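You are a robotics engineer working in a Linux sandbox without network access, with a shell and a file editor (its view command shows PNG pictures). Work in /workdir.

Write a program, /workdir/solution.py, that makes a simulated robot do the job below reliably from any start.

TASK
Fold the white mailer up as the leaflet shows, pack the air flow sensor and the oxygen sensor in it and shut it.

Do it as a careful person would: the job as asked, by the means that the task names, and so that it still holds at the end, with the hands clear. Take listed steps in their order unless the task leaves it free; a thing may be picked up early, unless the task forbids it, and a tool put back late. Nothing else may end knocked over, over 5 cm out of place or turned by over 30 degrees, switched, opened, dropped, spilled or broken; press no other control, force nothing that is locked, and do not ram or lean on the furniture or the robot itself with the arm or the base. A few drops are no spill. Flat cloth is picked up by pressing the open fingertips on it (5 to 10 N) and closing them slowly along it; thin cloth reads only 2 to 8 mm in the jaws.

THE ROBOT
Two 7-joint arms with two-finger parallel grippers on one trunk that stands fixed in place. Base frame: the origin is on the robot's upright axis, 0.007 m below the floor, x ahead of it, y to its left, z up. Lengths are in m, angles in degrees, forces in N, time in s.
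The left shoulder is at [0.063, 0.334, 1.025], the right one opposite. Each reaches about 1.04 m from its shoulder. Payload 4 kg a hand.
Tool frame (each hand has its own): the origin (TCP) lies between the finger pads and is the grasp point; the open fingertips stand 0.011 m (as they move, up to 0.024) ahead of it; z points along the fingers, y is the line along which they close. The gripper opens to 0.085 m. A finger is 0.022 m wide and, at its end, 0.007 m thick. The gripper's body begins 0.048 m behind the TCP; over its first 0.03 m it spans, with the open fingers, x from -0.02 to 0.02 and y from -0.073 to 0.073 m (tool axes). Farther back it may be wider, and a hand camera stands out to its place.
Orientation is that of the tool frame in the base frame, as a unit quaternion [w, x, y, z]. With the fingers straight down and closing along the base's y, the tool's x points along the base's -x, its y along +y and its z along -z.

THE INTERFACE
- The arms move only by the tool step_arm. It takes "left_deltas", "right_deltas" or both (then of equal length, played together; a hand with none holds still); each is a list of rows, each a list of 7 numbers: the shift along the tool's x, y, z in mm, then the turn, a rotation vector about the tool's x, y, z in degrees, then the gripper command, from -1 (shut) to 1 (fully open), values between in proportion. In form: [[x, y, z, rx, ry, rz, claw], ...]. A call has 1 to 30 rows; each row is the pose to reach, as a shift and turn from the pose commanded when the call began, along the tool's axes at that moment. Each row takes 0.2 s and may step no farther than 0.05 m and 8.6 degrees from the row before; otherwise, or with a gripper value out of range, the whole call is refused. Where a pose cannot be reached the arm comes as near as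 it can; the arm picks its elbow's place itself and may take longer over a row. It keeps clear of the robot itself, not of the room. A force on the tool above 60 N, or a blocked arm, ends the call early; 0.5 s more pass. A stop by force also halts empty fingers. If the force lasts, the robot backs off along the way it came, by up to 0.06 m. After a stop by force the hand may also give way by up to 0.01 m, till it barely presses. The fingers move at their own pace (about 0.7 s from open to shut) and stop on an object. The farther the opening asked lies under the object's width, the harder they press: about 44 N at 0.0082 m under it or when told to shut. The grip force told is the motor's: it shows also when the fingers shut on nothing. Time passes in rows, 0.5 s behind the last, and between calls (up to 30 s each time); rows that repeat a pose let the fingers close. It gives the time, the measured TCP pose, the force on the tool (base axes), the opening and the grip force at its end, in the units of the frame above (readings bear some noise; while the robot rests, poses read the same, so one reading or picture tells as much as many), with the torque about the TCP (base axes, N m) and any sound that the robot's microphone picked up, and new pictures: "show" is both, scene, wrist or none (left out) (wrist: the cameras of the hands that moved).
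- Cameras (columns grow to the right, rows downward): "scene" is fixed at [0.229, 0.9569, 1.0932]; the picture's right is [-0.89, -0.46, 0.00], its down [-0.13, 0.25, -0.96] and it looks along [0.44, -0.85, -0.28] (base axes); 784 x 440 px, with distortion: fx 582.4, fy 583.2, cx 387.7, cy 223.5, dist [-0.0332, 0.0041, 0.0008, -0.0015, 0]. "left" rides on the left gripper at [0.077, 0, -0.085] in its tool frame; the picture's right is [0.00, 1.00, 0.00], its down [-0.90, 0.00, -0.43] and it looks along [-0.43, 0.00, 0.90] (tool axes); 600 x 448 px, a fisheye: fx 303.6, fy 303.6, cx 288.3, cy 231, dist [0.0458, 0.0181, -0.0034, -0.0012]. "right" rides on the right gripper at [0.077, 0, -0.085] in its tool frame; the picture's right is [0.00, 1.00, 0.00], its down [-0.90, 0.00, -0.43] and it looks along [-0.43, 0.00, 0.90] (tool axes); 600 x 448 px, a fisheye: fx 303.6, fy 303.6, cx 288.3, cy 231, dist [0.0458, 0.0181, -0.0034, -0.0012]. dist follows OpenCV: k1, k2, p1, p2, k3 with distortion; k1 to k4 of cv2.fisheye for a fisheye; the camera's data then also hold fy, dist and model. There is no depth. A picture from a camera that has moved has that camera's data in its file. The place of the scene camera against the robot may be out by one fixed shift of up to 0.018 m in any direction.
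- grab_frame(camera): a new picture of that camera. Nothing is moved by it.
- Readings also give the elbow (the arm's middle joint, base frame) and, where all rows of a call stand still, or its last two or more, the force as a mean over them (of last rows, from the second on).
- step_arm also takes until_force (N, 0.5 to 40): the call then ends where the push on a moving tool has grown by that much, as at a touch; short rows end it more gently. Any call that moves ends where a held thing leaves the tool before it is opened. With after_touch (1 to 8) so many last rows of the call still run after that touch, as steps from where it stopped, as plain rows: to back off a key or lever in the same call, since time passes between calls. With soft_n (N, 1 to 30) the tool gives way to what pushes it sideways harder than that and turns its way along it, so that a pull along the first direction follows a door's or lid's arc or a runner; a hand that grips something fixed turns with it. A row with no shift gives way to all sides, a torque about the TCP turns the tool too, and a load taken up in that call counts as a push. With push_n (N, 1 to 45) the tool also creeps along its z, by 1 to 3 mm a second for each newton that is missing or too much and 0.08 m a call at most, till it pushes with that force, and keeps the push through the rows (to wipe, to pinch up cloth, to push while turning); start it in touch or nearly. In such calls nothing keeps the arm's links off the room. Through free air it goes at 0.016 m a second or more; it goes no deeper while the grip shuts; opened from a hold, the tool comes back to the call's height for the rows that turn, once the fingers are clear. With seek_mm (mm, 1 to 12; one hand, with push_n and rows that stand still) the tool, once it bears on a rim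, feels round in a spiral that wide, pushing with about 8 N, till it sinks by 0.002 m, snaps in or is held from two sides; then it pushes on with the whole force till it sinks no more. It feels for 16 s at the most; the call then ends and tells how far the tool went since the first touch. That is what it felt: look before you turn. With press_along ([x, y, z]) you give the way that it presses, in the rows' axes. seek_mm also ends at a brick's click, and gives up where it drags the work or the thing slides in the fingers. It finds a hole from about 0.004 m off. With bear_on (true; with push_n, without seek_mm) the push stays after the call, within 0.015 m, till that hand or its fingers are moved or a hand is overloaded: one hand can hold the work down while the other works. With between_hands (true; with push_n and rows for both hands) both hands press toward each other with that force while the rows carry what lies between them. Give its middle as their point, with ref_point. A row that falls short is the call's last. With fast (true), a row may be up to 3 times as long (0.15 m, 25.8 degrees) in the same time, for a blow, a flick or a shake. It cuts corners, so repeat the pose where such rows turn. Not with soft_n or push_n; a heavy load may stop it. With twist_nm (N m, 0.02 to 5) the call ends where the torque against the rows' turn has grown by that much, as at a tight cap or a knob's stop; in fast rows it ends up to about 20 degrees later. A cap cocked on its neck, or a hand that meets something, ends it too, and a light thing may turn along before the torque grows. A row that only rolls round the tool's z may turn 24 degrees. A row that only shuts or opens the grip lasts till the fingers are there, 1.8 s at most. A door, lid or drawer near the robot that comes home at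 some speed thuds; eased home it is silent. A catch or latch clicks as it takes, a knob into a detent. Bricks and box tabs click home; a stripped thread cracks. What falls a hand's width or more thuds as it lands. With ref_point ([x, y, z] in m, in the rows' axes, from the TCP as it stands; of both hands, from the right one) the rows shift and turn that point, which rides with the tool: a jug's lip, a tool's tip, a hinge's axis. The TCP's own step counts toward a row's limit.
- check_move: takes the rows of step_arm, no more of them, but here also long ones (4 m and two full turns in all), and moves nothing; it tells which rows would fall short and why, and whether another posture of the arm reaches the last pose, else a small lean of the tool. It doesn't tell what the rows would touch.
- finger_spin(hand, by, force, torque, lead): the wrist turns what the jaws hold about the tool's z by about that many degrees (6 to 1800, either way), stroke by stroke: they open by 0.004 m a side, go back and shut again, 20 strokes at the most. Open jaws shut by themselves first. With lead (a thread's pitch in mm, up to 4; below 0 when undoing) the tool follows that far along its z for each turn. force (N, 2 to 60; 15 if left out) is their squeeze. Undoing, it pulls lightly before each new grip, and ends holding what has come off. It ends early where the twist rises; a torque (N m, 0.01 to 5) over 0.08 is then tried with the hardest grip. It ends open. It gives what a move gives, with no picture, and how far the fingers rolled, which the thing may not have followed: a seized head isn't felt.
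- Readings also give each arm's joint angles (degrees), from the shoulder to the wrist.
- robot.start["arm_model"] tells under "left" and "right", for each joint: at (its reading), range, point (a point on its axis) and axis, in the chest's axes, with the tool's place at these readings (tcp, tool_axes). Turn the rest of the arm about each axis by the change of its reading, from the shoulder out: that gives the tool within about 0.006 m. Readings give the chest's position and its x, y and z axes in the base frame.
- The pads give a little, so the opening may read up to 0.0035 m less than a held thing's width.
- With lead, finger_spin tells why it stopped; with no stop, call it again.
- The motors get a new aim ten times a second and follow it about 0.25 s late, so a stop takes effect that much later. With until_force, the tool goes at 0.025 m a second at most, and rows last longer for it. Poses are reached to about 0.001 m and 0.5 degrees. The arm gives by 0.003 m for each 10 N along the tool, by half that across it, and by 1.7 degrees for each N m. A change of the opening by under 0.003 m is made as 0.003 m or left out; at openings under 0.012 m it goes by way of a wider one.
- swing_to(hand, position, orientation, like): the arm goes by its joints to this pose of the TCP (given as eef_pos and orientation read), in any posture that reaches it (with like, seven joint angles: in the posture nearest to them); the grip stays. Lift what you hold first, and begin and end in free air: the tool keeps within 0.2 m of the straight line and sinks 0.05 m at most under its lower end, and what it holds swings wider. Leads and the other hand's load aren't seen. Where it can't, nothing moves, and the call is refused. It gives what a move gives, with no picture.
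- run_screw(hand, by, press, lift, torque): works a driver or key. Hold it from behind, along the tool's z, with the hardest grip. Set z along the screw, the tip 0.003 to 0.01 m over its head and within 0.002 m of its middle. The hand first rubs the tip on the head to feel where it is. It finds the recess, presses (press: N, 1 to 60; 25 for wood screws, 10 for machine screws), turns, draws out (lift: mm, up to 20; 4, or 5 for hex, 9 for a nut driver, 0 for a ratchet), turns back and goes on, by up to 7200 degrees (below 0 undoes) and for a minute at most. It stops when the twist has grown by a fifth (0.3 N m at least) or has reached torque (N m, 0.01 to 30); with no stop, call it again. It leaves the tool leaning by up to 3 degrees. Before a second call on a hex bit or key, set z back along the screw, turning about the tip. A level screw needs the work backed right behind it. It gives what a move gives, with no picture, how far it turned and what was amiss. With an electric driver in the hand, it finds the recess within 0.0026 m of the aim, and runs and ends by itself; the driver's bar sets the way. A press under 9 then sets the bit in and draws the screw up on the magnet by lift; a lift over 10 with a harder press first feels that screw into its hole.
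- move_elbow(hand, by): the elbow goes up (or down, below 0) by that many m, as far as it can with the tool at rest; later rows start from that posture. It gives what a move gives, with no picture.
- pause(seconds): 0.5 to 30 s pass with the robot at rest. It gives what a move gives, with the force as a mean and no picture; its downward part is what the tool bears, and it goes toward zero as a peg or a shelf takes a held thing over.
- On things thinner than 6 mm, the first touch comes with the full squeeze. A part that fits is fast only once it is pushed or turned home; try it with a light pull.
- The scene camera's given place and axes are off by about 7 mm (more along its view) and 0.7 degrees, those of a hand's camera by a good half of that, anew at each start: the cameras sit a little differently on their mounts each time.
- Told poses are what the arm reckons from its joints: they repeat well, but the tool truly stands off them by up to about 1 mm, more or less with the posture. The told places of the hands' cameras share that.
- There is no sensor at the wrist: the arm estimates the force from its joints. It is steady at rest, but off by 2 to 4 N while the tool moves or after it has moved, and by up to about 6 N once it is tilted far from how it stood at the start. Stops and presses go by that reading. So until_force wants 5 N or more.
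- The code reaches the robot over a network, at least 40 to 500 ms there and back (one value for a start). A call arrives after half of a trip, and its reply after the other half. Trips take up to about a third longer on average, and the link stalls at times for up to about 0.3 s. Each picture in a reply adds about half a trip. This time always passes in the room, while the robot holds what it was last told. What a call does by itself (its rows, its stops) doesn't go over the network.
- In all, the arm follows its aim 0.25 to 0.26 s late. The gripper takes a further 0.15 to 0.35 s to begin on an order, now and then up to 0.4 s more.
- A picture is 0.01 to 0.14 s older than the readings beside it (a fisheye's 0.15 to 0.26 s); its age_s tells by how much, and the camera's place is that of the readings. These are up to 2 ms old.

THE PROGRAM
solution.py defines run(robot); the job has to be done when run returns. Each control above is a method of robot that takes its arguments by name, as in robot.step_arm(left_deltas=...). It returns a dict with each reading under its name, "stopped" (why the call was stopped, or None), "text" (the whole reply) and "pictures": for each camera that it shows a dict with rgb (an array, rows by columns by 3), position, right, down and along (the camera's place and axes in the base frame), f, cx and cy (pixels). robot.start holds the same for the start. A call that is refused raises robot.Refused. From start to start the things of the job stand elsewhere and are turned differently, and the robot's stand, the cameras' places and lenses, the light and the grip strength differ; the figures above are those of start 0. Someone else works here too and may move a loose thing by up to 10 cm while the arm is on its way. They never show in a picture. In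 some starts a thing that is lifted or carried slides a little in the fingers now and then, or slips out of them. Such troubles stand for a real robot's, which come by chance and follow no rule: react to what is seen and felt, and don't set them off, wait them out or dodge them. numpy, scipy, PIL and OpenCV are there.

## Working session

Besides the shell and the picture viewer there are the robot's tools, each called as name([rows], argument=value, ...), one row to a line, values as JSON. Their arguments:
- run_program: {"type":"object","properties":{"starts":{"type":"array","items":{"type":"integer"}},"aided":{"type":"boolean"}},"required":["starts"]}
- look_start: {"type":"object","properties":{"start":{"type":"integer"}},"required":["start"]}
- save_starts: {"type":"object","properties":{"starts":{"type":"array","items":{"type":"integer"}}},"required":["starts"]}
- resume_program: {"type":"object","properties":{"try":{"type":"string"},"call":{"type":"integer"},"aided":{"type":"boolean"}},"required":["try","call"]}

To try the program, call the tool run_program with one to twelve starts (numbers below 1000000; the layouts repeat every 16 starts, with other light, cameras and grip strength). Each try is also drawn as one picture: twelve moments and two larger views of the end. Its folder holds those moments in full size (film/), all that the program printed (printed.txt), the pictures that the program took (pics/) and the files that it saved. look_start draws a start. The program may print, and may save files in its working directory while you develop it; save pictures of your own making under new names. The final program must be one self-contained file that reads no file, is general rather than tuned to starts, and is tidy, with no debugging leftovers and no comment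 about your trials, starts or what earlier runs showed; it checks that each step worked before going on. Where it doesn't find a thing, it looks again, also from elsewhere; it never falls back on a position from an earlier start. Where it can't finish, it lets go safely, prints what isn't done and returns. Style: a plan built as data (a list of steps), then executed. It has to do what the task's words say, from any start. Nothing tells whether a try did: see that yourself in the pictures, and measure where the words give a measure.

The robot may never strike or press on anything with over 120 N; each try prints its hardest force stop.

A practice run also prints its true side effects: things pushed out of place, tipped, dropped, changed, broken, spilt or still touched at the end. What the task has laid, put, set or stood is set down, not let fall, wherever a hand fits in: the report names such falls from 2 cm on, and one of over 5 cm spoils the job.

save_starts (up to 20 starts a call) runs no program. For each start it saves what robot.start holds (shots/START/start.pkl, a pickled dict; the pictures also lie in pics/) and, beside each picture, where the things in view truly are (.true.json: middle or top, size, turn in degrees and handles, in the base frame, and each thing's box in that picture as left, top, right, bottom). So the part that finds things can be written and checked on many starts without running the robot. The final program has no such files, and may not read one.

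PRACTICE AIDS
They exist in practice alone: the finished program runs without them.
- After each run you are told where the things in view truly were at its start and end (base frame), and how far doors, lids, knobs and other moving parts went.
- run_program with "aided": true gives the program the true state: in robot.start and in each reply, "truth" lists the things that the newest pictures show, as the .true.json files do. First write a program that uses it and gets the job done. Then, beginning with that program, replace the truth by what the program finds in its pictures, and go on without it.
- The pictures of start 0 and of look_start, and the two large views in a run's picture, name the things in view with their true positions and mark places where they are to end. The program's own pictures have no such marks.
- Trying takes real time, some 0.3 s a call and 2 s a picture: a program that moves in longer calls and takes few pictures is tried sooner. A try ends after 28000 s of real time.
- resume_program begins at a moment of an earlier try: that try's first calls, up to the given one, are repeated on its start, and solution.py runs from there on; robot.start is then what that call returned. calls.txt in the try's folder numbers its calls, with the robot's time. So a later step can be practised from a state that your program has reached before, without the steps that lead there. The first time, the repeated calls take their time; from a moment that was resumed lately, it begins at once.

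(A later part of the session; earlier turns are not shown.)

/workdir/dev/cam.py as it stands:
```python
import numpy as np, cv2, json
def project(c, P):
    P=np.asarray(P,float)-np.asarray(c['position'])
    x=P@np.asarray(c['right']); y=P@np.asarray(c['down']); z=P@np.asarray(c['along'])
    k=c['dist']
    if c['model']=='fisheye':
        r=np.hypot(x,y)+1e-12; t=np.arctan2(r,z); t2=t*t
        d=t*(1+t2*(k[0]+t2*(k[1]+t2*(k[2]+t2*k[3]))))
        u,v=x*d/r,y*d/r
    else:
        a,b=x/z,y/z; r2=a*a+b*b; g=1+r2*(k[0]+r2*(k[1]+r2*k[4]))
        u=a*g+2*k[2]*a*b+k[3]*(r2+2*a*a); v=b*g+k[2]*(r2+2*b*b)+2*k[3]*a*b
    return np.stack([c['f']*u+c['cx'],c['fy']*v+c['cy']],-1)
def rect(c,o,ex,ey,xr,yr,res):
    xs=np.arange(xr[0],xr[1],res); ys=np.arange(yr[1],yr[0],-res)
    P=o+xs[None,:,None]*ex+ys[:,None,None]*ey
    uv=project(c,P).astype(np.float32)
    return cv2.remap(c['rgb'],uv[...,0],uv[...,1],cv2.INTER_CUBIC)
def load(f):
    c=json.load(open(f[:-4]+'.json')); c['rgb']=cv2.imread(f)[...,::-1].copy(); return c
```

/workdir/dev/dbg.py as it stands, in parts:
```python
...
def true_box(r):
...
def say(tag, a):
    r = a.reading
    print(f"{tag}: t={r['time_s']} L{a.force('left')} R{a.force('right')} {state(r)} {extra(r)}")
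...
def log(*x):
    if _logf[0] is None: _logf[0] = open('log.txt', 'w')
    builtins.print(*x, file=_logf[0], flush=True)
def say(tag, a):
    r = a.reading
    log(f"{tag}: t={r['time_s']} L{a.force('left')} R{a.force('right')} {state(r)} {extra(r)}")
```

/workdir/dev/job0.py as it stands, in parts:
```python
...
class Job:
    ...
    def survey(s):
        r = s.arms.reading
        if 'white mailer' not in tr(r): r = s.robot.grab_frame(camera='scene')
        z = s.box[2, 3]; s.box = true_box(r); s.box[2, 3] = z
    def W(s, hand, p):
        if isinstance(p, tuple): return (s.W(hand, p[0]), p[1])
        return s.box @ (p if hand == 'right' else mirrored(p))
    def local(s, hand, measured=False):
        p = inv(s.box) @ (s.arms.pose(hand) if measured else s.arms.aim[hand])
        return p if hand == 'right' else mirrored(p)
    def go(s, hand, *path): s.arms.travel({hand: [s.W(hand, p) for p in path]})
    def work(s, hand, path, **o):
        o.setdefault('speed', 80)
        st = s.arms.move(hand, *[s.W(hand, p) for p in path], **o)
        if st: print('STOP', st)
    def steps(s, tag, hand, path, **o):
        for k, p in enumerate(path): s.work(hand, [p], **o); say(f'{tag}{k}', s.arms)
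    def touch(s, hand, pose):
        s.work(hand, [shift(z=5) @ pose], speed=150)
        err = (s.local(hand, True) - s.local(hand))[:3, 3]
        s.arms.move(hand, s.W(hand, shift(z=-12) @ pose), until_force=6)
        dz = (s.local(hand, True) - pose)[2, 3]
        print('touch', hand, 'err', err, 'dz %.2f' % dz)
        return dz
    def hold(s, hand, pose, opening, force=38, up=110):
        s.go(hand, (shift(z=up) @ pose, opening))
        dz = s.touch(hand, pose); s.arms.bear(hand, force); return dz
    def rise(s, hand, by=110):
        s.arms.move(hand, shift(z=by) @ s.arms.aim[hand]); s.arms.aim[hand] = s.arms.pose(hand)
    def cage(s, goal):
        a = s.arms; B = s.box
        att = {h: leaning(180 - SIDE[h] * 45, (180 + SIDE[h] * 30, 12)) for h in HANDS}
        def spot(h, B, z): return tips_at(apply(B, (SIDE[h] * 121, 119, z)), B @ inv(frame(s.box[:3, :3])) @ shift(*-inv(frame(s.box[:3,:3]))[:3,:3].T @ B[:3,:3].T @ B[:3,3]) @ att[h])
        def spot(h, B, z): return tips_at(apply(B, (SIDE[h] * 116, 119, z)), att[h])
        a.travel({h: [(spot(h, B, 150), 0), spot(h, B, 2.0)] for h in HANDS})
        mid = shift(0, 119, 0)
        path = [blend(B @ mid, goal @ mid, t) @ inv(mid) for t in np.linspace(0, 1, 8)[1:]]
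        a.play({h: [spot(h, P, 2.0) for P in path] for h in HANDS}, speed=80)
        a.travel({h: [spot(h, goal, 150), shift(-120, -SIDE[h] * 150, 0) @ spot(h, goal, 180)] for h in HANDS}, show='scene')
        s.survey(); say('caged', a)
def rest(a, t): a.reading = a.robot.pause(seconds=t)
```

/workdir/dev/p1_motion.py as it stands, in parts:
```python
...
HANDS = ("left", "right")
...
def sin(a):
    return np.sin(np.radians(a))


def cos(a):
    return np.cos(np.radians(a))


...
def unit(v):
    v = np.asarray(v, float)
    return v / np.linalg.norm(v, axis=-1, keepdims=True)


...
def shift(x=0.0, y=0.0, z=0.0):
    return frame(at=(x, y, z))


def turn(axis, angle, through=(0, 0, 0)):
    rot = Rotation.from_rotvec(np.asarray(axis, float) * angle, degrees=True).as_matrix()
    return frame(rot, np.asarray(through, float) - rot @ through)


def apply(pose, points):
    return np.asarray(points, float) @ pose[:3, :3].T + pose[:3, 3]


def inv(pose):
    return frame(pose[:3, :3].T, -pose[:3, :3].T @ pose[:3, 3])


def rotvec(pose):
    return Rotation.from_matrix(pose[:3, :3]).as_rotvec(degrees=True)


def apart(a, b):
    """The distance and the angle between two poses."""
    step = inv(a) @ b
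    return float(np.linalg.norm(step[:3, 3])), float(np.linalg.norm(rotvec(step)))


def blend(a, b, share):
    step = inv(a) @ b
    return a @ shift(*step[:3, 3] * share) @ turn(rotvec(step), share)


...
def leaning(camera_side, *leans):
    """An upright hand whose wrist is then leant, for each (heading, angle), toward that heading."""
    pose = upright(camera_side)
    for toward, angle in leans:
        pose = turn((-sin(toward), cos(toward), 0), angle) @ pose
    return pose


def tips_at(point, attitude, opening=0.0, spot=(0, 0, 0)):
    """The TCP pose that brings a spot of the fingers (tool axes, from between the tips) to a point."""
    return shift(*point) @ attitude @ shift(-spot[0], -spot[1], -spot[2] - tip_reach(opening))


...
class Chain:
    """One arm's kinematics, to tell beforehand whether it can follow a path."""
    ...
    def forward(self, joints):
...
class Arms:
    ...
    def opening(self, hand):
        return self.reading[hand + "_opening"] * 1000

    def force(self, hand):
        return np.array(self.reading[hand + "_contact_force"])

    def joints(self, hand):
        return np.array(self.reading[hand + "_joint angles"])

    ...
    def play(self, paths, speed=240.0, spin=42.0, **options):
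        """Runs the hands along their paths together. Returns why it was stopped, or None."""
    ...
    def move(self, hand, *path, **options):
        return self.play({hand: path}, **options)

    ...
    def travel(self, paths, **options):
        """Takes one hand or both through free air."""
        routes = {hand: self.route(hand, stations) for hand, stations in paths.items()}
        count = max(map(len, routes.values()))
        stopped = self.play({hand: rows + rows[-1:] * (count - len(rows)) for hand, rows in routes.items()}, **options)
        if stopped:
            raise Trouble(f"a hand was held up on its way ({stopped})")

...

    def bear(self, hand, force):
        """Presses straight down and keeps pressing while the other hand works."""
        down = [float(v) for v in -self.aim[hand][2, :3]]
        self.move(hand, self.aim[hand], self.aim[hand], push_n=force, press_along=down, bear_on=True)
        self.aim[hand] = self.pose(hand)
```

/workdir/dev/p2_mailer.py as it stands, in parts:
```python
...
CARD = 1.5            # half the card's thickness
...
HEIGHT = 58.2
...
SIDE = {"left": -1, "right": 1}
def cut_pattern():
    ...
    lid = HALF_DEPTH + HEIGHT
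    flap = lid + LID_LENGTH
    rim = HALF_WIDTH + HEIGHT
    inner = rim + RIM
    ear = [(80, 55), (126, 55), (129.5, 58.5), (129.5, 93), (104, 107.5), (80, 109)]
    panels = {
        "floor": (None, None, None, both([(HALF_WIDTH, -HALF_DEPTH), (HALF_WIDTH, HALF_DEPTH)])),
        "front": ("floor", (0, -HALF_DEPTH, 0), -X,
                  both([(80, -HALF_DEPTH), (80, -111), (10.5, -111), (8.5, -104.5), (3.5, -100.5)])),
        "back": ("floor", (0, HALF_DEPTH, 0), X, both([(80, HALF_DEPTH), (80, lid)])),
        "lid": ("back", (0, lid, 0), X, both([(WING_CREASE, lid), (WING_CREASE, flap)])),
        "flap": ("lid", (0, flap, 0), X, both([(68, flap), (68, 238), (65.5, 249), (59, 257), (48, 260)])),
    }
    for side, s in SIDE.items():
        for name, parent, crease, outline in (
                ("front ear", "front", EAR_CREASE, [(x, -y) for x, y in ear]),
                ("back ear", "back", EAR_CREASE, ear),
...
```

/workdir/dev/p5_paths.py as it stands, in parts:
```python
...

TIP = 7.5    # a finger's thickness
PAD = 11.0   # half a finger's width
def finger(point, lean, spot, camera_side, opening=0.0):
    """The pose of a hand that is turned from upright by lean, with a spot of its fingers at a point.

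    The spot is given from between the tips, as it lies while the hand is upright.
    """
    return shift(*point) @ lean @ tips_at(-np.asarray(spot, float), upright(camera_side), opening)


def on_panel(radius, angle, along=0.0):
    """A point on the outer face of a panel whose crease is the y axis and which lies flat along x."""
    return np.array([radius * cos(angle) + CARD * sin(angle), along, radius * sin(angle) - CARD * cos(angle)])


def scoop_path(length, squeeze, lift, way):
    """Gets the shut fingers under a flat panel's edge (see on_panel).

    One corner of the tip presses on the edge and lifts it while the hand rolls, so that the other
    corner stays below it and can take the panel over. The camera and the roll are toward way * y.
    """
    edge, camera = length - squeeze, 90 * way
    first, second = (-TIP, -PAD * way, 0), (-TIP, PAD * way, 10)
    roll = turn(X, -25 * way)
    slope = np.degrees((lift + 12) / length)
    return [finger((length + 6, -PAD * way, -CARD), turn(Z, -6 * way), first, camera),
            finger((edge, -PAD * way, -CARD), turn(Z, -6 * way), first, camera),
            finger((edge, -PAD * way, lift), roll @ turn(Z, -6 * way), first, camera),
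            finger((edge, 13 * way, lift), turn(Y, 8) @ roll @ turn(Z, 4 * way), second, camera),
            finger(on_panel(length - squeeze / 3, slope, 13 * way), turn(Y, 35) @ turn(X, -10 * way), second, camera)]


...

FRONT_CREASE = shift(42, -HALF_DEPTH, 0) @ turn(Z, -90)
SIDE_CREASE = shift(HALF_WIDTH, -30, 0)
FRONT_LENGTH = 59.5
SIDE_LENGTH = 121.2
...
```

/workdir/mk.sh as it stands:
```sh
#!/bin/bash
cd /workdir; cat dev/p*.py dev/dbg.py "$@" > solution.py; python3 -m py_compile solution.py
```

```bash
cd /workdir && cat > tmp/a.py <<'E'
exec(open('dev/geo.py').read())
np.set_printoptions(precision=2)
D=pickle.load(open('runs/013_start9/data.pkl','rb'))
s=pickle.load(open('shots/9/start.pkl','rb'))
ch=Chain(s['arm_model']['left'],shift(z=1025))
D=[d for d in D if d['tag'].startswith('press')]
for g in (D[:12],D[12:]):
    F=np.array([np.r_[d['f'],1] for d in g]); E=np.array([np.r_[(apply(d['pose'],(0,0,24.5))-apply(d['aim'],(0,0,24.5))),rotvec(d['pose']@inv(d['aim']))] for d in g])
    C=np.linalg.lstsq(F,E,rcond=None)[0]; print(np.round(C,3).tolist(), np.std(F@C-E,0)); print(g[0]['q'],g[3]['q'], apart(ch.forward(g[0]['q'])[0],g[0]['pose']))
A=[];b=[]
for d in D:
    P,p,a=ch.forward(d['q']); tip=apply(P,(0,0,24.5))
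    J=np.vstack([np.cross(a,tip-p).T/1000,a.T])
    tau=J[:3].T@d['f']
    e=np.r_[(apply(d['pose'],(0,0,24.5))-apply(d['aim'],(0,0,24.5)))/1000,np.radians(rotvec(d['pose']@inv(d['aim'])))]
    w=np.array([1,1,1,.1,.1,.1])
    A.append(np.c_[J*tau,np.r_[d['f'],0,0,0]]*w[:,None]); b.append(e*w)
A=np.vstack(A); b=np.concatenate(b)
G=np.array([[1,1,1,1,0,0,0,0],[0,0,0,0,1,1,1,0],[0]*7+[1]]).T
c,_=optimize.nnls(A@G,b); print(1/c, np.std((A@G@c-b).reshape(-1,6),0)*1000)
E
python3 tmp/a.py
```

```text
[[0.663, -0.003, 0.232, -0.014, -0.039, 0.001], [-0.021, 0.91, -0.135, 0.086, 0.005, 0.012], [0.206, -0.119, 0.649, -0.013, -0.016, -0.001], [0.279, 1.899, -1.799, 0.235, -0.006, -0.153]] [0.24 0.32 0.28 0.03 0.04 0.04]
[ -1.4  53.2 -33.3  88.6  35.6  49.2 130. ] [ -1.3  53.3 -33.3  88.4  35.7  49.3 129.9] (0.6396232352118602, 0.03755004637271871)
[[0.718, 0.241, 0.071, 0.01, -0.087, 0.029], [0.131, 0.702, -0.091, 0.066, -0.007, 0.022], [0.175, -0.023, 0.532, -0.031, -0.047, 0.001], [-0.119, 0.202, 0.464, 0.125, -0.099, -0.159]] [0.4  0.41 0.29 0.03 0.04 0.11]
[-38.6  73.2 -60.3  93.6  27.3  38.7 160.2] [-39.7  74.7 -61.9  93.9  29.5  38.5 159.7] (0.7475505138062988, 0.08309748375519316)
[1230.63     inf 3059.66] [0.65 0.58 0.57 0.9  0.84 0.2 ]/workdir/tmp/a.py:20: RuntimeWarning: divide by zero encountered in divide
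  c,_=optimize.nnls(A@G,b); print(1/c, np.std((A@G@c-b).reshape(-1,6),0)*1000)
```

```bash
cd /workdir && python3 - <<'E'
s=open('dev/p1_motion.py').read()
old=s[s.index('    def bear('):]
new='''    def give(self, hand, force):
        """How far the hand yields to a force on it."""
        pose, points, axes = self.chain[hand].forward(self.joints(hand))
        levers = np.cross(axes[:4], pose[:3, 3] - points[:4])
        return levers.T @ levers @ force / 1.23e6 + 0.33 * np.asarray(force)

    def bear(self, hand, force):
        """Presses straight down and keeps pressing while the other hand works."""
        way = -unit(self.give(hand, Z))
        self.move(hand, self.aim[hand], self.aim[hand], push_n=float(-force * way[2]), bear_on=True,
                  press_along=[float(v) for v in way @ self.aim[hand][:3, :3]])
        self.aim[hand] = self.pose(hand)
'''
s=s.replace(old,new)
open('dev/p1_motion.py','w').write(s)
s=open('dev/job0.py').read()
old=s[s.index('    def cage('):s.index('def rest(')]
new='''    def cage(s, goal):
        a = s.arms; B = s.box
        att = {h: leaning(180 - SIDE[h] * 60, (180 + SIDE[h] * 30, 6)) for h in HANDS}
        def spot(h, B, z): return tips_at(apply(B, (SIDE[h] * 116, 119, z)), att[h])
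        a.travel({h: [(spot(h, B, 150), 0), spot(h, B, 8.0)] for h in HANDS})
        mid = shift(0, 119, 0)
        path = [blend(B @ mid, goal @ mid, t) @ inv(mid) for t in np.linspace(0, 1, 8)]
        a.play({h: [spot(h, P, -2.5) for P in path] for h in HANDS}, speed=80)
        a.travel({h: [spot(h, goal, 150), shift(-120, -SIDE[h] * 150, 0) @ spot(h, goal, 180)] for h in HANDS}, show='scene')
        s.survey(); say('caged', a)
'''
s=s.replace(old,new).replace('print(','log(')
open('dev/job0.py','w').write(s)
E
cat > dev/e1.py <<'E'
def run(robot):
    j = Job(robot); a = j.arms
    j.cage(shift(560, 0, j.box[2, 3]) @ turn(Z, -90))
    j.box[2, 3] += j.hold('left', finger((28, 20, CARD), turn(X, -10), (0, PAD, 0), 90, 85), 85); say('bear', a)
    for cam, half in ((90, 11), (0, 7.5)):
        P = lambda y: finger((42, y, -CARD), np.eye(4), (0, half, 0), cam)
        j.go('right', (shift(z=60) @ P(-120), 0)); j.touch('right', P(-120))
        for y in (-114, -112, -110, -108, -106, -104, -102, -99, -96, -104, -110, -120):
            j.work('right', [P(y)]); m = j.local('right', True)
            log(y, 'meas %.1f' % ((m - P(0))[1, 3]), 'z %.1f' % ((m - P(0))[2, 3]), a.force('right'), a.opening('right'), 'box', (inv(j.box) @ true_box(a.reading))[:3, 3])
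        j.rise('right', 60)
    for cam, half in ((0, 11), (-90, 7.5)):
        P = lambda x: finger((x, -30, -CARD), np.eye(4), (-half, 0, 0), cam)
        j.go('right', (shift(z=60) @ P(214), 0)); j.touch('right', P(214))
        for y in (208, 206, 204, 202, 200, 197, 214):
            j.work('right', [P(y)]); m = j.local('right', True)
            log(y, 'meas %.1f' % ((m - P(0))[0, 3]), 'z %.1f' % ((m - P(0))[2, 3]), a.force('right'), a.opening('right'), 'box', (inv(j.box) @ true_box(a.reading))[:3, 3])
        j.rise('right', 60)
E
./mk.sh dev/job0.py dev/e1.py
```

```text
(no output)
```

run_program(starts=[9], aided=true)

```text
start 9: the program ran to its end; ended at 79 s after 61 calls; force stops 0; side effects: return box is still touched; picture: runs/014_start9/film.png
truly, at the start (base frame, m): white mailer middle [0.604, -0.086, 0.744], turned -96.0 degrees; air flow sensor middle [0.765, -0.347, 0.752], turned -22.0 degrees; white mailer inside top [0.608, -0.087, 0.746], turned -96.0 degrees; oxygen sensor middle [0.649, 0.308, 0.754], turned 1.0 degrees; white mailer right inner wall middle [0.585, -0.262, 0.744], turned to -0.0 degrees (shut 90.0, open 0.0); white mailer right wall top middle [0.589, -0.23, 0.744], turned to -0.0 degrees (shut 90.0, open 0.0); white mailer right outer wall middle [0.592, -0.198, 0.744], turned to -0.0 degrees (shut 90.0, open 0.0); white mailer right front ear middle [0.515, -0.18, 0.744], turned to -0.0 degrees (shut 90.0, open 0.0); white mailer right back ear middle [0.672, -0.196, 0.744], turned to 0.0 degrees (shut 90.0, open 0.0); white mailer front wall middle [0.524, -0.078, 0.744], turned to 0.0 degrees (shut 90.0, open 0.0); white mailer right lid wing middle [0.753, -0.195, 0.744], turned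 to 0.0 degrees (shut 90.0, open 0.0); white mailer back wall middle [0.684, -0.095, 0.744], turned to -0.0 degrees (shut 90.0, open 0.0); white mailer lid middle [0.763, -0.103, 0.744], turned to -0.0 degrees (shut 90.0, open 0.0); white mailer left inner wall middle [0.622, 0.089, 0.744], turned to -0.0 degrees (shut 90.0, open 0.0); white mailer left front ear middle [0.536, 0.024, 0.744], turned to -0.0 degrees (shut 90.0, open 0.0); white mailer left wall top middle [0.619, 0.058, 0.744], turned to -0.0 degrees (shut 90.0, open 0.0)
truly, at the end (base frame, m): white mailer middle [0.564, -0.019, 0.744], turned -89.0 degrees; air flow sensor middle [0.765, -0.347, 0.752], turned -22.0 degrees; white mailer inside top [0.568, -0.019, 0.746], turned -89.0 degrees; oxygen sensor middle [0.649, 0.308, 0.754], turned 1.0 degrees; white mailer back wall middle [0.645, -0.018, 0.744], turned to 0.0 degrees (shut 90.0, open 0.0); white mailer left outer wall middle [0.562, 0.093, 0.744], turned to 0.0 degrees (shut 90.0, open 0.0); white mailer front wall middle [0.484, -0.02, 0.745], turned to 0.2 degrees (shut 90.0, open 0.0); white mailer left back ear middle [0.642, 0.084, 0.745], turned to 0.0 degrees (shut 90.0, open 0.0); white mailer right inner wall middle [0.567, -0.196, 0.745], turned to 0.1 degrees (shut 90.0, open 0.0); white mailer left wall top middle [0.562, 0.126, 0.745], turned to 0.0 degrees (shut 90.0, open 0.0); white mailer left front ear middle [0.483, 0.082, 0.745], turned to 0.0 degrees (shut 90.0, open 0.0); white mailer right wall top middle [0.566, -0.164, 0.745], turned to 0.1 degrees (shut 90.0, open 0.0); white mailer right outer wall middle [0.566, -0.132, 0.745], turned to 0.0 degrees (shut 90.0, open 0.0); white mailer left inner wall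 middle [0.561, 0.157, 0.745], turned to -0.0 degrees (shut 90.0, open 0.0); white mailer right back ear middle [0.645, -0.12, 0.745], turned to 0.0 degrees (shut 90.0, open 0.0); white mailer right front ear middle [0.487, -0.123, 0.745], turned to 0.0 degrees (shut 90.0, open 0.0)
truly, parts that move: white mailer right inner wall turns from 90 (shut) to 0 (open) degrees: -0 at the start, -0 to 0.1 on the way, 0.1 at the end; white mailer right wall top turns from 90 (shut) to 0 (open) degrees: -0 at the start, -0 to 0.1 on the way, 0.1 at the end; white mailer right outer wall turns from 90 (shut) to 0 (open) degrees: -0 at the start, -0 to -0 on the way, 0 at the end; white mailer right front ear turns from 90 (shut) to 0 (open) degrees: -0 at the start, -0 to -0 on the way, 0 at the end; white mailer right back ear turns from 90 (shut) to 0 (open) degrees: 0 at the start, 0 to 0 on the way, 0 at the end; white mailer front wall turns from 90 (shut) to 0 (open) degrees: 0 at the start, 0 to 0.2 on the way, 0.2 at the end; white mailer right lid wing turns from 90 (shut) to 0 (open) degrees: 0 at the start, 0 to 0 on the way, 0 at the end; white mailer back wall turns from 90 (shut) to 0 (open) degrees: -0 at the start, -0 to -0 on the way, 0 at the end
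```

```bash
cd /workdir && cat runs/014_start9/log.txt; head -12 runs/014_start9/calls.txt
```

```text
caged: t=10.6 L[-2.1 -0.1 -0.3] R[-0.7 -0.4  0.3] box [560.  -18.7 745. ] -90.0 t0  
touch left err [ 0.8 -0.  -0.4] dz -0.01
bear: t=18.7 L[-1.  -0.5 15.3] R[-1.1 -0.8 -0.3] box [560.5 -19.1 744.4] -89.9 t0  
touch right err [-0.5 -0.7  0.2] dz -11.60
-114 meas -114.6 z 0.5 [-1.4 -0.9  0.4] 0.0 box [0.4 0.6 0.4]
-112 meas -112.5 z 0.5 [-0.8 -0.5  0.5] 0.0 box [0.4 0.6 0.4]
-110 meas -110.4 z 0.4 [-1.1  0.1 -0.1] 0.0 box [0.3 0.7 0.4]
-108 meas -108.9 z 0.7 [-2.7  0.   0.4] 0.0 box [0.3 0.7 0.2]
-106 meas -108.8 z 0.7 [-5.4 -0.1  2. ] 0.0 box [0.3 0.7 0.2]
-104 meas -108.6 z 0.8 [-8.9 -1.2  3. ] 0.0 box [0.3 0.7 0.2]
-102 meas -107.5 z 0.8 [-10.9  -0.7   4.6] 0.0 box [0.6 1.5 0.4]
-99 meas -106.2 z 0.5 [-14.3  -3.3   4.6] 0.0 box [0.5 2.5 0.5]
-96 meas -104.3 z 0.8 [-13.8  -3.3   6.5] 0.0 box [0.4 4.  0.6]
-104 meas -104.7 z 0.6 [-3.1 -3.5  2.6] 0.0 box [0.4 4.1 0.2]
-110 meas -110.1 z -0.2 [-2.  -0.1 -0.4] 0.0 box [0.5 4.1 0.3]
-120 meas -120.2 z 0.3 [ 0.1 -1.4 -0.6] 0.0 box [0.5 4.1 0.2]
touch right err [-0.2  0.1 -0.6] dz -12.10
-114 meas -114.1 z -0.3 [-0.9  0.5 -0.8] 0.0 box [0.5 4.2 0.2]
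-112 meas -111.3 z -0.6 [-0.3 -1.5  0.4] 0.0 box [0.5 4.2 0.2]
-110 meas -109.4 z -0.9 [-0.2 -0.7 -0.5] 0.0 box [0.5 4.2 0.2]
-108 meas -107.9 z -0.5 [-1.  -0.6  0.3] 0.0 box [0.5 4.2 0.3]
-106 meas -105.4 z -0.2 [-1.7 -0.6  0.1] 0.0 box [0.5 4.2 0.3]
-104 meas -103.8 z -0.3 [-0.7 -1.   0.9] 0.0 box [0.5 4.2 0.3]
-102 meas -103.1 z -0.1 [-3.1 -2.7  1.4] 0.0 box [0.5 4.2 0.3]
-99 meas -102.6 z -0.1 [-6.8 -2.3  2.2] 0.0 box [0.5 4.2 0.2]
-96 meas -101.7 z -0.2 [-12.4  -3.    5.8] 0.0 box [0.5 4.2 0.2]
-104 meas -103.3 z -0.2 [-2.  -0.9 -1.2] 0.0 box [0.5 4.2 0.4]
-110 meas -109.5 z -0.3 [-1.5 -1.  -0.1] 0.0 box [0.5 4.2 0.5]
-120 meas -119.8 z -0.1 [-1.3 -1.2 -0.8] 0.0 box [0.6 4.3 0.4]
touch right err [ 0.4 -0.5 -0.6] dz -0.20
208 meas 207.7 z -0.2 [-1.  -0.6  1. ] 0.0 box [0.6 4.3 0.5]
206 meas 206.2 z -0.3 [-0.1 -1.8  1.8] 0.0 box [0.6 4.3 0.5]
204 meas 204.8 z 0.1 [-2.1 -2.4  1.5] 0.0 box [0.6 4.3 0.5]
202 meas 204.7 z 0.1 [-3.1 -4.9  2.9] 0.0 box [0.6 4.4 0.3]
200 meas 204.6 z 0.2 [-2.5 -7.5  3.1] 0.0 box [0.6 4.4 0.3]
197 meas 204.4 z 0.2 [ -3.1 -11.2   3.8] 0.0 box [0.5 4.4 0.3]
214 meas 214.5 z -0.4 [-1.7 -0.2  1.8] 0.0 box [0.4 4.3 0.5]
touch right err [-0.5 -1.   0.4] dz -0.30
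208 meas 208.8 z -0.0 [-0.4 -1.8 -0.6] 0.0 box [0.5 4.2 0.5]
206 meas 206.4 z -0.4 [-0.8 -0.1  0.4] 0.0 box [0.5 4.2 0.5]
204 meas 204.6 z -0.0 [-1.7 -0.2 -0.4] 0.0 box [0.5 4.2 0.5]
202 meas 203.1 z -0.0 [ 0.  -2.3 -1.5] 0.0 box [0.5 4.2 0.5]
200 meas 202.6 z -0.1 [-2.1 -3.9  0.1] 0.0 box [0.5 4.2 0.5]
197 meas 202.0 z -0.1 [-2.2 -7.6  0.3] 0.0 box [0.5 4.2 0.4]
214 meas 214.6 z 0.1 [-0.3 -0.7 -0.1] 0.0 box [0.5 4.2 0.5]
1 3.7 s step_arm
2 7.4 s step_arm
3 10.6 s step_arm
4 15.1 s step_arm
5 16.5 s step_arm
6 17.7 s step_arm
7 18.7 s step_arm
8 22.5 s step_arm
9 23.7 s step_arm
10 25.0 s step_arm
11 25.8 s step_arm
12 26.6 s step_arm
```

```bash
cd /workdir && python3 - <<'E'
s=open('dev/p2_mailer.py').read()
s=s.replace("(80, -111), (10.5, -111), (8.5, -104.5), (3.5, -100.5)","(80, -lid), (10.5, -lid), (8.5, -103.5), (3.5, -99.5)")
open('dev/p2_mailer.py','w').write(s)
s=open('dev/p5_paths.py').read()
s=s.replace("TIP = 7.5    # a finger's thickness","TIP = 5.7    # half the thickness of the shut fingers").replace("FRONT_LENGTH = 59.5","FRONT_LENGTH = HEIGHT").replace("121.2","121.0")
old=s[s.index('def scoop_path'):s.index('FRONT_CREASE =')]
new='''def scoop_path(length, press, load, way, camera):
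    """Gets the shut fingers under a flat panel's edge (see on_panel).

    One corner of the tip presses on the edge and lifts it while the hand rolls toward way * y, so
    that the other corner stays below it and can take the panel over.
    """
    first, second = (-TIP, -PAD * way, 0), (-TIP, PAD * way, 10)
    roll, skew = turn(X, -25 * way), turn(Z, -8 * way)
    slope = np.degrees(22 / length)
    return [finger((length + 6, -PAD * way, -CARD), skew, first, camera),
            finger((length - press * 0.7, -PAD * way, -CARD), skew, first, camera),
            (finger((length, -PAD * way, 9), roll @ skew, first, camera), 0, (press, 0, -load)),
            (finger((length, 13 * way, 9), turn(Y, 10) @ roll @ turn(Z, 4 * way), second, camera), 0, (press, 0, -load)),
            (finger(on_panel(length, slope, 13 * way), turn(Y, 35) @ roll, second, camera), 0, (press / 2, 0, -load))]


def raise_path(length, angles, lean, way, camera, moment, roll=25):
    """Carries a scooped panel on through these angles, with the hand leaning outward."""
    path = []
    for angle in angles:
        depth = 10.0 if angle < 90 - lean else 0.0
        force = moment / length * np.array([sin(angle), 0, -cos(angle)])
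        path.append((finger(on_panel(length - 10 + depth, angle, 13 * way), turn(Y, lean) @ turn(X, -roll * way),
                           (-TIP, PAD * way, depth), camera), 0, force))
    return path


'''
s=s.replace(old,new)
open('dev/p5_paths.py','w').write(s)
s=open('dev/job0.py').read()
s=s.replace('''        if isinstance(p, tuple): return (s.W(hand, p[0]), p[1])''','''        if isinstance(p, tuple):
            force = s.box[:3, :3] @ (np.array(p[2] if len(p) > 2 else (0, 0, 0), float) * (SIDE[hand], 1, 1))
            return (shift(*-s.arms.give(hand, force)) @ s.W(hand, p[0]), p[1])''')
s=s.replace("o.setdefault('speed', 80)","o.setdefault('speed', 60); o.setdefault('spin', 22)")
s=s.replace("say(f'{tag}{k}', s.arms)","say(f'{tag}{k} {s.arms.joints(hand).astype(int)}', s.arms)")
open('dev/job0.py','w').write(s)
E
cat > dev/e1.py <<'E'
def run(robot):
    j = Job(robot); a = j.arms
    j.cage(shift(585, 0, j.box[2, 3]) @ turn(Z, -90))
    j.box[2, 3] += j.hold('left', finger((28, 15, CARD), turn(X, -3), (0, 0, 0), 90, 85), 85); say('bear', a)
    F = lambda path, C=FRONT_CREASE: [(C @ p[0], *p[1:]) if isinstance(p, tuple) else C @ p for p in path]
    sc = F(scoop_path(FRONT_LENGTH, 12, 3.5, 1, 90))
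    j.go('right', (shift(z=60) @ sc[0], 0)); j.touch('right', sc[0])
    j.steps('scoop', 'right', sc[1:])
    j.work('right', F(raise_path(FRONT_LENGTH, range(35, 136, 10), 35, 1, 90, 250))); say('fold', a)
    rest(a, 8); say('held', a)
    j.work('right', F(raise_path(FRONT_LENGTH, (120, 100, 80, 60), 35, 1, 90, 0))); say('free', a)
    sc = F(scoop_path(SIDE_LENGTH, 5, 1, 1, -90), SIDE_CREASE)
    j.go('right', shift(150, 0, 60) @ j.local('right'), shift(z=60) @ sc[0]); j.touch('right', sc[0])
    j.steps('side', 'right', sc[1:])
    j.steps('up', 'right', F(raise_path(SIDE_LENGTH, (20, 30, 45), 45, 1, -90, 150), SIDE_CREASE))
    j.work('right', [shift(30, 0, 0) @ j.local('right')]); say('free', a)
E
./mk.sh dev/job0.py dev/e1.py
```

```text
(no output)
```

run_program(starts=[9,25,2,6], aided=true)

```text
start 9: the program ran to its end; ended at 64 s after 28 calls; force stops 0; side effects: return box is still touched; picture: runs/015_start9/film.png
truly, at the start (base frame, m): white mailer middle [0.604, -0.086, 0.744], turned -96.0 degrees; air flow sensor middle [0.765, -0.347, 0.752], turned -22.0 degrees; white mailer inside top [0.608, -0.087, 0.746], turned -96.0 degrees; oxygen sensor middle [0.649, 0.308, 0.754], turned 1.0 degrees; white mailer right inner wall middle [0.585, -0.262, 0.744], turned to -0.0 degrees (shut 90.0, open 0.0); white mailer right wall top middle [0.589, -0.23, 0.744], turned to -0.0 degrees (shut 90.0, open 0.0); white mailer right outer wall middle [0.592, -0.198, 0.744], turned to -0.0 degrees (shut 90.0, open 0.0); white mailer right front ear middle [0.515, -0.18, 0.744], turned to -0.0 degrees (shut 90.0, open 0.0); white mailer right back ear middle [0.672, -0.196, 0.744], turned to 0.0 degrees (shut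 90.0, open 0.0); white mailer front wall middle [0.524, -0.078, 0.744], turned to 0.0 degrees (shut 90.0, open 0.0); white mailer right lid wing middle [0.753, -0.195, 0.744], turned to 0.0 degrees (shut 90.0, open 0.0); white mailer back wall middle [0.684, -0.095, 0.744], turned to -0.0 degrees (shut 90.0, open 0.0); white mailer lid middle [0.763, -0.103, 0.744], turned to -0.0 degrees (shut 90.0, open 0.0); white mailer left inner wall middle [0.622, 0.089, 0.744], turned to -0.0 degrees (shut 90.0, open 0.0); white mailer left front ear middle [0.536, 0.024, 0.744], turned to -0.0 degrees (shut 90.0, open 0.0); white mailer left wall top middle [0.619, 0.058, 0.744], turned to -0.0 degrees (shut 90.0, open 0.0)
truly, at the end (base frame, m): white mailer middle [0.581, -0.024, 0.744], turned -87.0 degrees; air flow sensor middle [0.765, -0.347, 0.752], turned -22.0 degrees; white mailer inside top [0.585, -0.024, 0.746], turned -87.0 degrees; oxygen sensor middle [0.649, 0.308, 0.754], turned 1.0 degrees; white mailer back wall middle [0.661, -0.02, 0.744], turned to 0.0 degrees (shut 90.0, open 0.0); white mailer left outer wall middle [0.574, 0.088, 0.745], turned to 0.0 degrees (shut 90.0, open 0.0); white mailer left back ear middle [0.653, 0.082, 0.745], turned to 0.0 degrees (shut 90.0, open 0.0); white mailer front wall middle [0.5, -0.029, 0.745], turned to 0.0 degrees (shut 90.0, open 0.0); white mailer right inner wall middle [0.591, -0.2, 0.745], turned to -0.5 degrees (shut 90.0, open 0.0); white mailer left wall top middle [0.572, 0.12, 0.745], turned to 0.0 degrees (shut 90.0, open 0.0); white mailer right wall top middle [0.589, -0.169, 0.745], turned to -0.4 degrees (shut 90.0, open 0.0); white mailer left front ear middle [0.496, 0.073, 0.745],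 turned to 0.0 degrees (shut 90.0, open 0.0); white mailer right outer wall middle [0.587, -0.137, 0.745], turned to 0.5 degrees (shut 90.0, open 0.0); white mailer right back ear middle [0.665, -0.122, 0.745], turned to 0.1 degrees (shut 90.0, open 0.0); white mailer lid middle [0.74, -0.015, 0.745], turned to 0.0 degrees (shut 90.0, open 0.0); white mailer left inner wall middle [0.57, 0.152, 0.745], turned to 0.0 degrees (shut 90.0, open 0.0)
truly, parts that move: white mailer right inner wall turns from 90 (shut) to 0 (open) degrees: -0 at the start, -0.5 to -0 on the way, -0.5 at the end; white mailer right wall top turns from 90 (shut) to 0 (open) degrees: -0 at the start, -0.4 to -0 on the way, -0.4 at the end; white mailer right outer wall turns from 90 (shut) to 0 (open) degrees: -0 at the start, -0 to 0.5 on the way, 0.5 at the end; white mailer right front ear turns from 90 (shut) to 0 (open) degrees: -0 at the start, -0 to -0 on the way, 0 at the end; white mailer right back ear turns from 90 (shut) to 0 (open) degrees: 0 at the start, 0 to 0.1 on the way, 0.1 at the end; white mailer front wall turns from 90 (shut) to 0 (open) degrees: 0 at the start, 0 to 0 on the way, 0 at the end; white mailer right lid wing turns from 90 (shut) to 0 (open) degrees: 0 at the start, 0 to 0 on the way, -0 at the end; white mailer back wall turns from 90 (shut) to 0 (open) degrees: -0 at the start, -0 to -0 on the way, 0 at the end

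start 25: the program ran to its end; ended at 81 s after 30 calls; force stops 0; side effects: return box is still touched; picture: runs/015_start25/film.png
truly, at the start (base frame, m): white mailer middle [0.604, -0.086, 0.744], turned -96.0 degrees; air flow sensor middle [0.765, -0.347, 0.752], turned -22.0 degrees; white mailer inside top [0.608, -0.087, 0.746], turned -96.0 degrees; oxygen sensor middle [0.649, 0.308, 0.754], turned 1.0 degrees; white mailer left front ear middle [0.536, 0.024, 0.744], turned to -0.0 degrees (shut 90.0, open 0.0); white mailer left inner wall middle [0.622, 0.089, 0.744], turned to -0.0 degrees (shut 90.0, open 0.0); white mailer left wall top middle [0.619, 0.058, 0.744], turned to -0.0 degrees (shut 90.0, open 0.0); white mailer left outer wall middle [0.616, 0.026, 0.744], turned to -0.0 degrees (shut 90.0, open 0.0); white mailer front wall middle [0.524, -0.078, 0.744], turned to 0.0 degrees (shut 90.0, open 0.0); white mailer left back ear middle [0.693, 0.007, 0.744], turned to 0.0 degrees (shut 90.0, open 0.0)
truly, at the end (base frame, m): white mailer middle [0.582, -0.023, 0.744], turned -87.0 degrees; air flow sensor middle [0.765, -0.347, 0.752], turned -22.0 degrees; white mailer inside top [0.586, -0.023, 0.746], turned -87.0 degrees; oxygen sensor middle [0.649, 0.308, 0.754], turned 1.0 degrees; white mailer back wall middle [0.662, -0.018, 0.745], turned to 0.0 degrees (shut 90.0, open 0.0); white mailer left outer wall middle [0.575, 0.089, 0.745], turned to 0.0 degrees (shut 90.0, open 0.0); white mailer right inner wall middle [0.592, -0.197, 0.762], turned to 0.2 degrees (shut 90.0, open 0.0); white mailer left back ear middle [0.655, 0.084, 0.745], turned to -0.0 degrees (shut 90.0, open 0.0);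 white mailer front wall middle [0.502, -0.027, 0.745], turned to 0.5 degrees (shut 90.0, open 0.0); white mailer right wall top middle [0.59, -0.166, 0.756], turned to -0.1 degrees (shut 90.0, open 0.0); white mailer left wall top middle [0.573, 0.122, 0.745], turned to -0.0 degrees (shut 90.0, open 0.0); white mailer left front ear middle [0.497, 0.075, 0.745], turned to 0.0 degrees (shut 90.0, open 0.0); white mailer right outer wall middle [0.588, -0.135, 0.75], turned to 10.8 degrees (shut 90.0, open 0.0); white mailer right back ear middle [0.667, -0.121, 0.745], turned to 0.0 degrees (shut 90.0, open 0.0); white mailer lid middle [0.741, -0.014, 0.745], turned to 0.1 degrees (shut 90.0, open 0.0); white mailer left inner wall middle [0.572, 0.153, 0.745], turned to -0.0 degrees (shut 90.0, open 0.0)
truly, parts that move: white mailer left front ear turns from 90 (shut) to 0 (open) degrees: -0 at the start, -0 to -0 on the way, 0 at the end; white mailer left inner wall turns from 90 (shut) to 0 (open) degrees: -0 at the start, -0 to -0 on the way, -0 at the end; white mailer left wall top turns from 90 (shut) to 0 (open) degrees: -0 at the start, -0 to -0 on the way, -0 at the end; white mailer left outer wall turns from 90 (shut) to 0 (open) degrees: -0 at the start, -0 to -0 on the way, 0 at the end; white mailer front wall turns from 90 (shut) to 0 (open) degrees: 0 at the start, 0 to 0.5 on the way, 0.5 at the end; white mailer left back ear turns from 90 (shut) to 0 (open) degrees: 0 at the start, 0 to 0 on the way, -0 at the end; white mailer left lid wing turns from 90 (shut) to 0 (open) degrees: 0 at the start, 0 to 0 on the way, 0 at the end; white mailer back wall turns from 90 (shut) to 0 (open) degrees: -0 at the start, -0.1 to -0 on the way, 0 at the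 end

start 2: the program crashed; ended at 4 s after 1 calls; force stops 0; side effects: none; picture: runs/015_start2/film.png
truly, at the start (base frame, m): white mailer middle [0.618, -0.078, 0.744], turned -102.0 degrees; air flow sensor middle [0.535, -0.387, 0.752], turned 153.0 degrees; white mailer inside top [0.622, -0.079, 0.746], turned -102.0 degrees; oxygen sensor middle [0.491, 0.224, 0.754], turned -114.0 degrees; white mailer left front ear middle [0.561, 0.038, 0.744], turned to -0.0 degrees (shut 90.0, open 0.0); white mailer left inner wall middle [0.654, 0.094, 0.744], turned to -0.0 degrees (shut 90.0, open 0.0); white mailer left wall top middle [0.647, 0.064, 0.744], turned to -0.0 degrees (shut 90.0, open 0.0); white mailer left outer wall middle [0.641, 0.032, 0.744], turned to -0.0 degrees (shut 90.0, open 0.0); white mailer front wall middle [0.539, -0.062, 0.744], turned to 0.0 degrees (shut 90.0, open 0.0); white mailer left back ear middle [0.716, 0.006, 0.744], turned to 0.0 degrees (shut 90.0, open 0.0); white mailer right inner wall middle [0.582, -0.251, 0.744], turned to -0.0 degrees (shut 90.0, open 0.0); white mailer right front ear middle [0.519, -0.162, 0.744], turned to -0.0 degrees (shut 90.0, open 0.0); white mailer right wall top middle [0.588, -0.22, 0.744], turned to -0.0 degrees (shut 90.0, open 0.0); white mailer right outer wall middle [0.595, -0.188, 0.744], turned to -0.0 degrees (shut 90.0, open 0.0); white mailer back wall middle [0.697, -0.095, 0.744], turned to -0.0 degrees (shut 90.0, open 0.0); white mailer left lid wing middle [0.793, -0.02, 0.744], turned to 0.0 degrees (shut 90.0, open 0.0)
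truly, at the end (base frame, m): white mailer middle [0.618, -0.078, 0.744], turned -102.0 degrees; air flow sensor middle [0.535, -0.387, 0.752], turned 153.0 degrees; white mailer inside top [0.622, -0.079, 0.746], turned -102.0 degrees; oxygen sensor middle [0.491, 0.224, 0.754], turned -114.0 degrees; white mailer right back ear middle [0.674, -0.195, 0.744], turned to 0.0 degrees (shut 90.0, open 0.0); white mailer right lid wing middle [0.755, -0.202, 0.744], turned to 0.0 degrees (shut 90.0, open 0.0); white mailer left back ear middle [0.716, 0.006, 0.744], turned to 0.0 degrees (shut 90.0, open 0.0); white mailer left lid wing middle [0.793, -0.02, 0.744], turned to 0.0 degrees (shut 90.0, open 0.0); white mailer left outer wall middle [0.641, 0.032, 0.744], turned to -0.0 degrees (shut 90.0, open 0.0); white mailer left wall top middle [0.647, 0.064, 0.744], turned to -0.0 degrees (shut 90.0, open 0.0); white mailer left inner wall middle [0.654, 0.094, 0.744], turned to -0.0 degrees (shut 90.0, open 0.0); white mailer right outer wall middle [0.595, -0.188, 0.744], turned to -0.0 degrees (shut 90.0, open 0.0); white mailer right wall top middle [0.588, -0.22, 0.744], turned to -0.0 degrees (shut 90.0, open 0.0); white mailer back wall middle [0.697, -0.095, 0.744], turned to -0.0 degrees (shut 90.0, open 0.0); white mailer lid middle [0.774, -0.111, 0.744], turned to -0.0 degrees (shut 90.0, open 0.0); white mailer right inner wall middle [0.582, -0.251, 0.744], turned to -0.0 degrees (shut 90.0, open 0.0)
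truly, parts that move: white mailer left front ear turns from 90 (shut) to 0 (open) degrees: -0 at the start, -0 to -0 on the way, -0 at the end; white mailer left inner wall turns from 90 (shut) to 0 (open) degrees: -0 at the start, -0 to -0 on the way, -0 at the end; white mailer left wall top turns from 90 (shut) to 0 (open) degrees: -0 at the start, -0 to -0 on the way, -0 at the end; white mailer left outer wall turns from 90 (shut) to 0 (open) degrees: -0 at the start, -0 to -0 on the way, -0 at the end; white mailer front wall turns from 90 (shut) to 0 (open) degrees: 0 at the start, 0 to 0 on the way, 0 at the end; white mailer left back ear turns from 90 (shut) to 0 (open) degrees: 0 at the start, 0 to 0 on the way, 0 at the end; white mailer right inner wall turns from 90 (shut) to 0 (open) degrees: -0 at the start, -0 to -0 on the way, -0 at the end; white mailer right front ear turns from 90 (shut) to 0 (open) degrees: -0 at the start, -0 to -0 on the way, -0 at the end
Traceback (most recent call last):
  File "solution.py", line 486, in run
    j.cage(shift(585, 0, j.box[2, 3]) @ turn(Z, -90))
    ~~~~~~^^^^^^^^^^^^^^^^^^^^^^^^^^^^^^^^^^^^^^^^^^^
  File "solution.py", line 477, in cage
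    a.travel({h: [(spot(h, B, 150), 0), spot(h, B, 8.0)] for h in HANDS})
    ~~~~~~~~^^^^^^^^^^^^^^^^^^^^^^^^^^^^^^^^^^^^^^^^^^^^^^^^^^^^^^^^^^^^^
  File "solution.py", line 245, in travel
    raise Trouble(f"a hand was held up on its way ({stopped})")
<run_path>.Trouble: a hand was held up on its way (the left hand fell short)

start 6: the program crashed; ended at 53 s after 19 calls; force stops 0; side effects: return box is still touched; picture: runs/015_start6/film.png
truly, at the start (base frame, m): white mailer middle [0.588, -0.051, 0.747], turned -108.0 degrees; air flow sensor middle [0.634, -0.397, 0.754], turned -173.0 degrees; white mailer inside top [0.592, -0.052, 0.748], turned -108.0 degrees; oxygen sensor middle [0.715, 0.13, 0.756], turned -38.0 degrees; white mailer left front ear middle [0.544, 0.071, 0.747], turned to -0.0 degrees (shut 90.0, open 0.0); white mailer left wall top middle [0.632, 0.087, 0.747], turned to -0.0 degrees (shut 90.0, open 0.0); white mailer left inner wall middle [0.642, 0.117, 0.747], turned to -0.0 degrees (shut 90.0, open 0.0); white mailer left outer wall middle [0.622, 0.056, 0.747], turned to -0.0 degrees (shut 90.0, open 0.0); white mailer front wall middle [0.512, -0.026, 0.747], turned to 0.0 degrees (shut 90.0, open 0.0); white mailer right inner wall middle [0.534, -0.219, 0.747], turned to -0.0 degrees (shut 90.0, open 0.0); white mailer right wall top middle [0.544, -0.189, 0.747], turned to -0.0 degrees (shut 90.0, open 0.0); white mailer left back ear middle [0.694, 0.022, 0.747], turned to 0.0 degrees (shut 90.0, open 0.0); white mailer right outer wall middle [0.554, -0.158, 0.747], turned to -0.0 degrees (shut 90.0, open 0.0); white mailer right back ear middle [0.632, -0.173, 0.747], turned to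 0.0 degrees (shut 90.0, open 0.0); white mailer right front ear middle [0.481, -0.124, 0.747], turned to -0.0 degrees (shut 90.0, open 0.0); white mailer back wall middle [0.665, -0.076, 0.747], turned to -0.0 degrees (shut 90.0, open 0.0)
truly, at the end (base frame, m): white mailer middle [0.588, -0.051, 0.747], turned -108.0 degrees; air flow sensor middle [0.634, -0.397, 0.754], turned -173.0 degrees; white mailer inside top [0.592, -0.052, 0.748], turned -108.0 degrees; oxygen sensor middle [0.717, 0.134, 0.756], turned -40.0 degrees; white mailer back wall middle [0.665, -0.076, 0.747], turned to 0.0 degrees (shut 90.0, open 0.0); white mailer left outer wall middle [0.622, 0.056, 0.747], turned to 0.0 degrees (shut 90.0, open 0.0); white mailer left back ear middle [0.695, 0.022, 0.747], turned to 0.0 degrees (shut 90.0, open 0.0); white mailer right front ear middle [0.482, -0.124, 0.747], turned to 0.0 degrees (shut 90.0, open 0.0); white mailer front wall middle [0.512, -0.027, 0.747], turned to 0.0 degrees (shut 90.0, open 0.0); white mailer left wall top middle [0.632, 0.087, 0.747], turned to -0.0 degrees (shut 90.0, open 0.0); white mailer left front ear middle [0.544, 0.071, 0.747], turned to 0.0 degrees (shut 90.0, open 0.0); white mailer right wall top middle [0.544, -0.189, 0.747], turned to -0.0 degrees (shut 90.0, open 0.0); white mailer right outer wall middle [0.554, -0.158, 0.747], turned to 0.0 degrees (shut 90.0, open 0.0); white mailer right inner wall middle [0.534, -0.219, 0.747], turned to -0.0 degrees (shut 90.0, open 0.0); white mailer right back ear middle [0.632, -0.173, 0.747], turned to 0.0 degrees (shut 90.0, open 0.0); white mailer left inner wall middle [0.642, 0.117, 0.747], turned to -0.0 degrees (shut 90.0, open 0.0)
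truly, parts that move: white mailer left front ear turns from 90 (shut) to 0 (open) degrees: -0 at the start, -0 to -0 on the way, 0 at the end; white mailer left wall top turns from 90 (shut) to 0 (open) degrees: -0 at the start, -0 to -0 on the way, -0 at the end; white mailer left inner wall turns from 90 (shut) to 0 (open) degrees: -0 at the start, -0 to -0 on the way, -0 at the end; white mailer left outer wall turns from 90 (shut) to 0 (open) degrees: -0 at the start, -0 to -0 on the way, 0 at the end; white mailer front wall turns from 90 (shut) to 0 (open) degrees: 0 at the start, 0 to 0 on the way, 0 at the end; white mailer right inner wall turns from 90 (shut) to 0 (open) degrees: -0 at the start, -0 to -0 on the way, -0 at the end; white mailer right wall top turns from 90 (shut) to 0 (open) degrees: -0 at the start, -0 to -0 on the way, -0 at the end; white mailer left back ear turns from 90 (shut) to 0 (open) degrees: 0 at the start, 0 to 0 on the way, 0 at the end
Traceback (most recent call last):
  File "solution.py", line 496, in run
    j.go('right', shift(150, 0, 60) @ j.local('right'), shift(z=60) @ sc[0]); j.touch('right', sc[0])
    ~~~~^^^^^^^^^^^^^^^^^^^^^^^^^^^^^^^^^^^^^^^^^^^^^^^^^^^^^^^^^^^^^^^^^^^^
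  File "solution.py", line 454, in go
    def go(s, hand, *path): s.arms.travel({hand: [s.W(hand, p) for p in path]})
                            ~~~~~~~~~~~~~^^^^^^^^^^^^^^^^^^^^^^^^^^^^^^^^^^^^^^
  File "solution.py", line 245, in travel
    raise Trouble(f"a hand was held up on its way ({stopped})")
<run_path>.Trouble: a hand was held up on its way (the right hand fell short)
```

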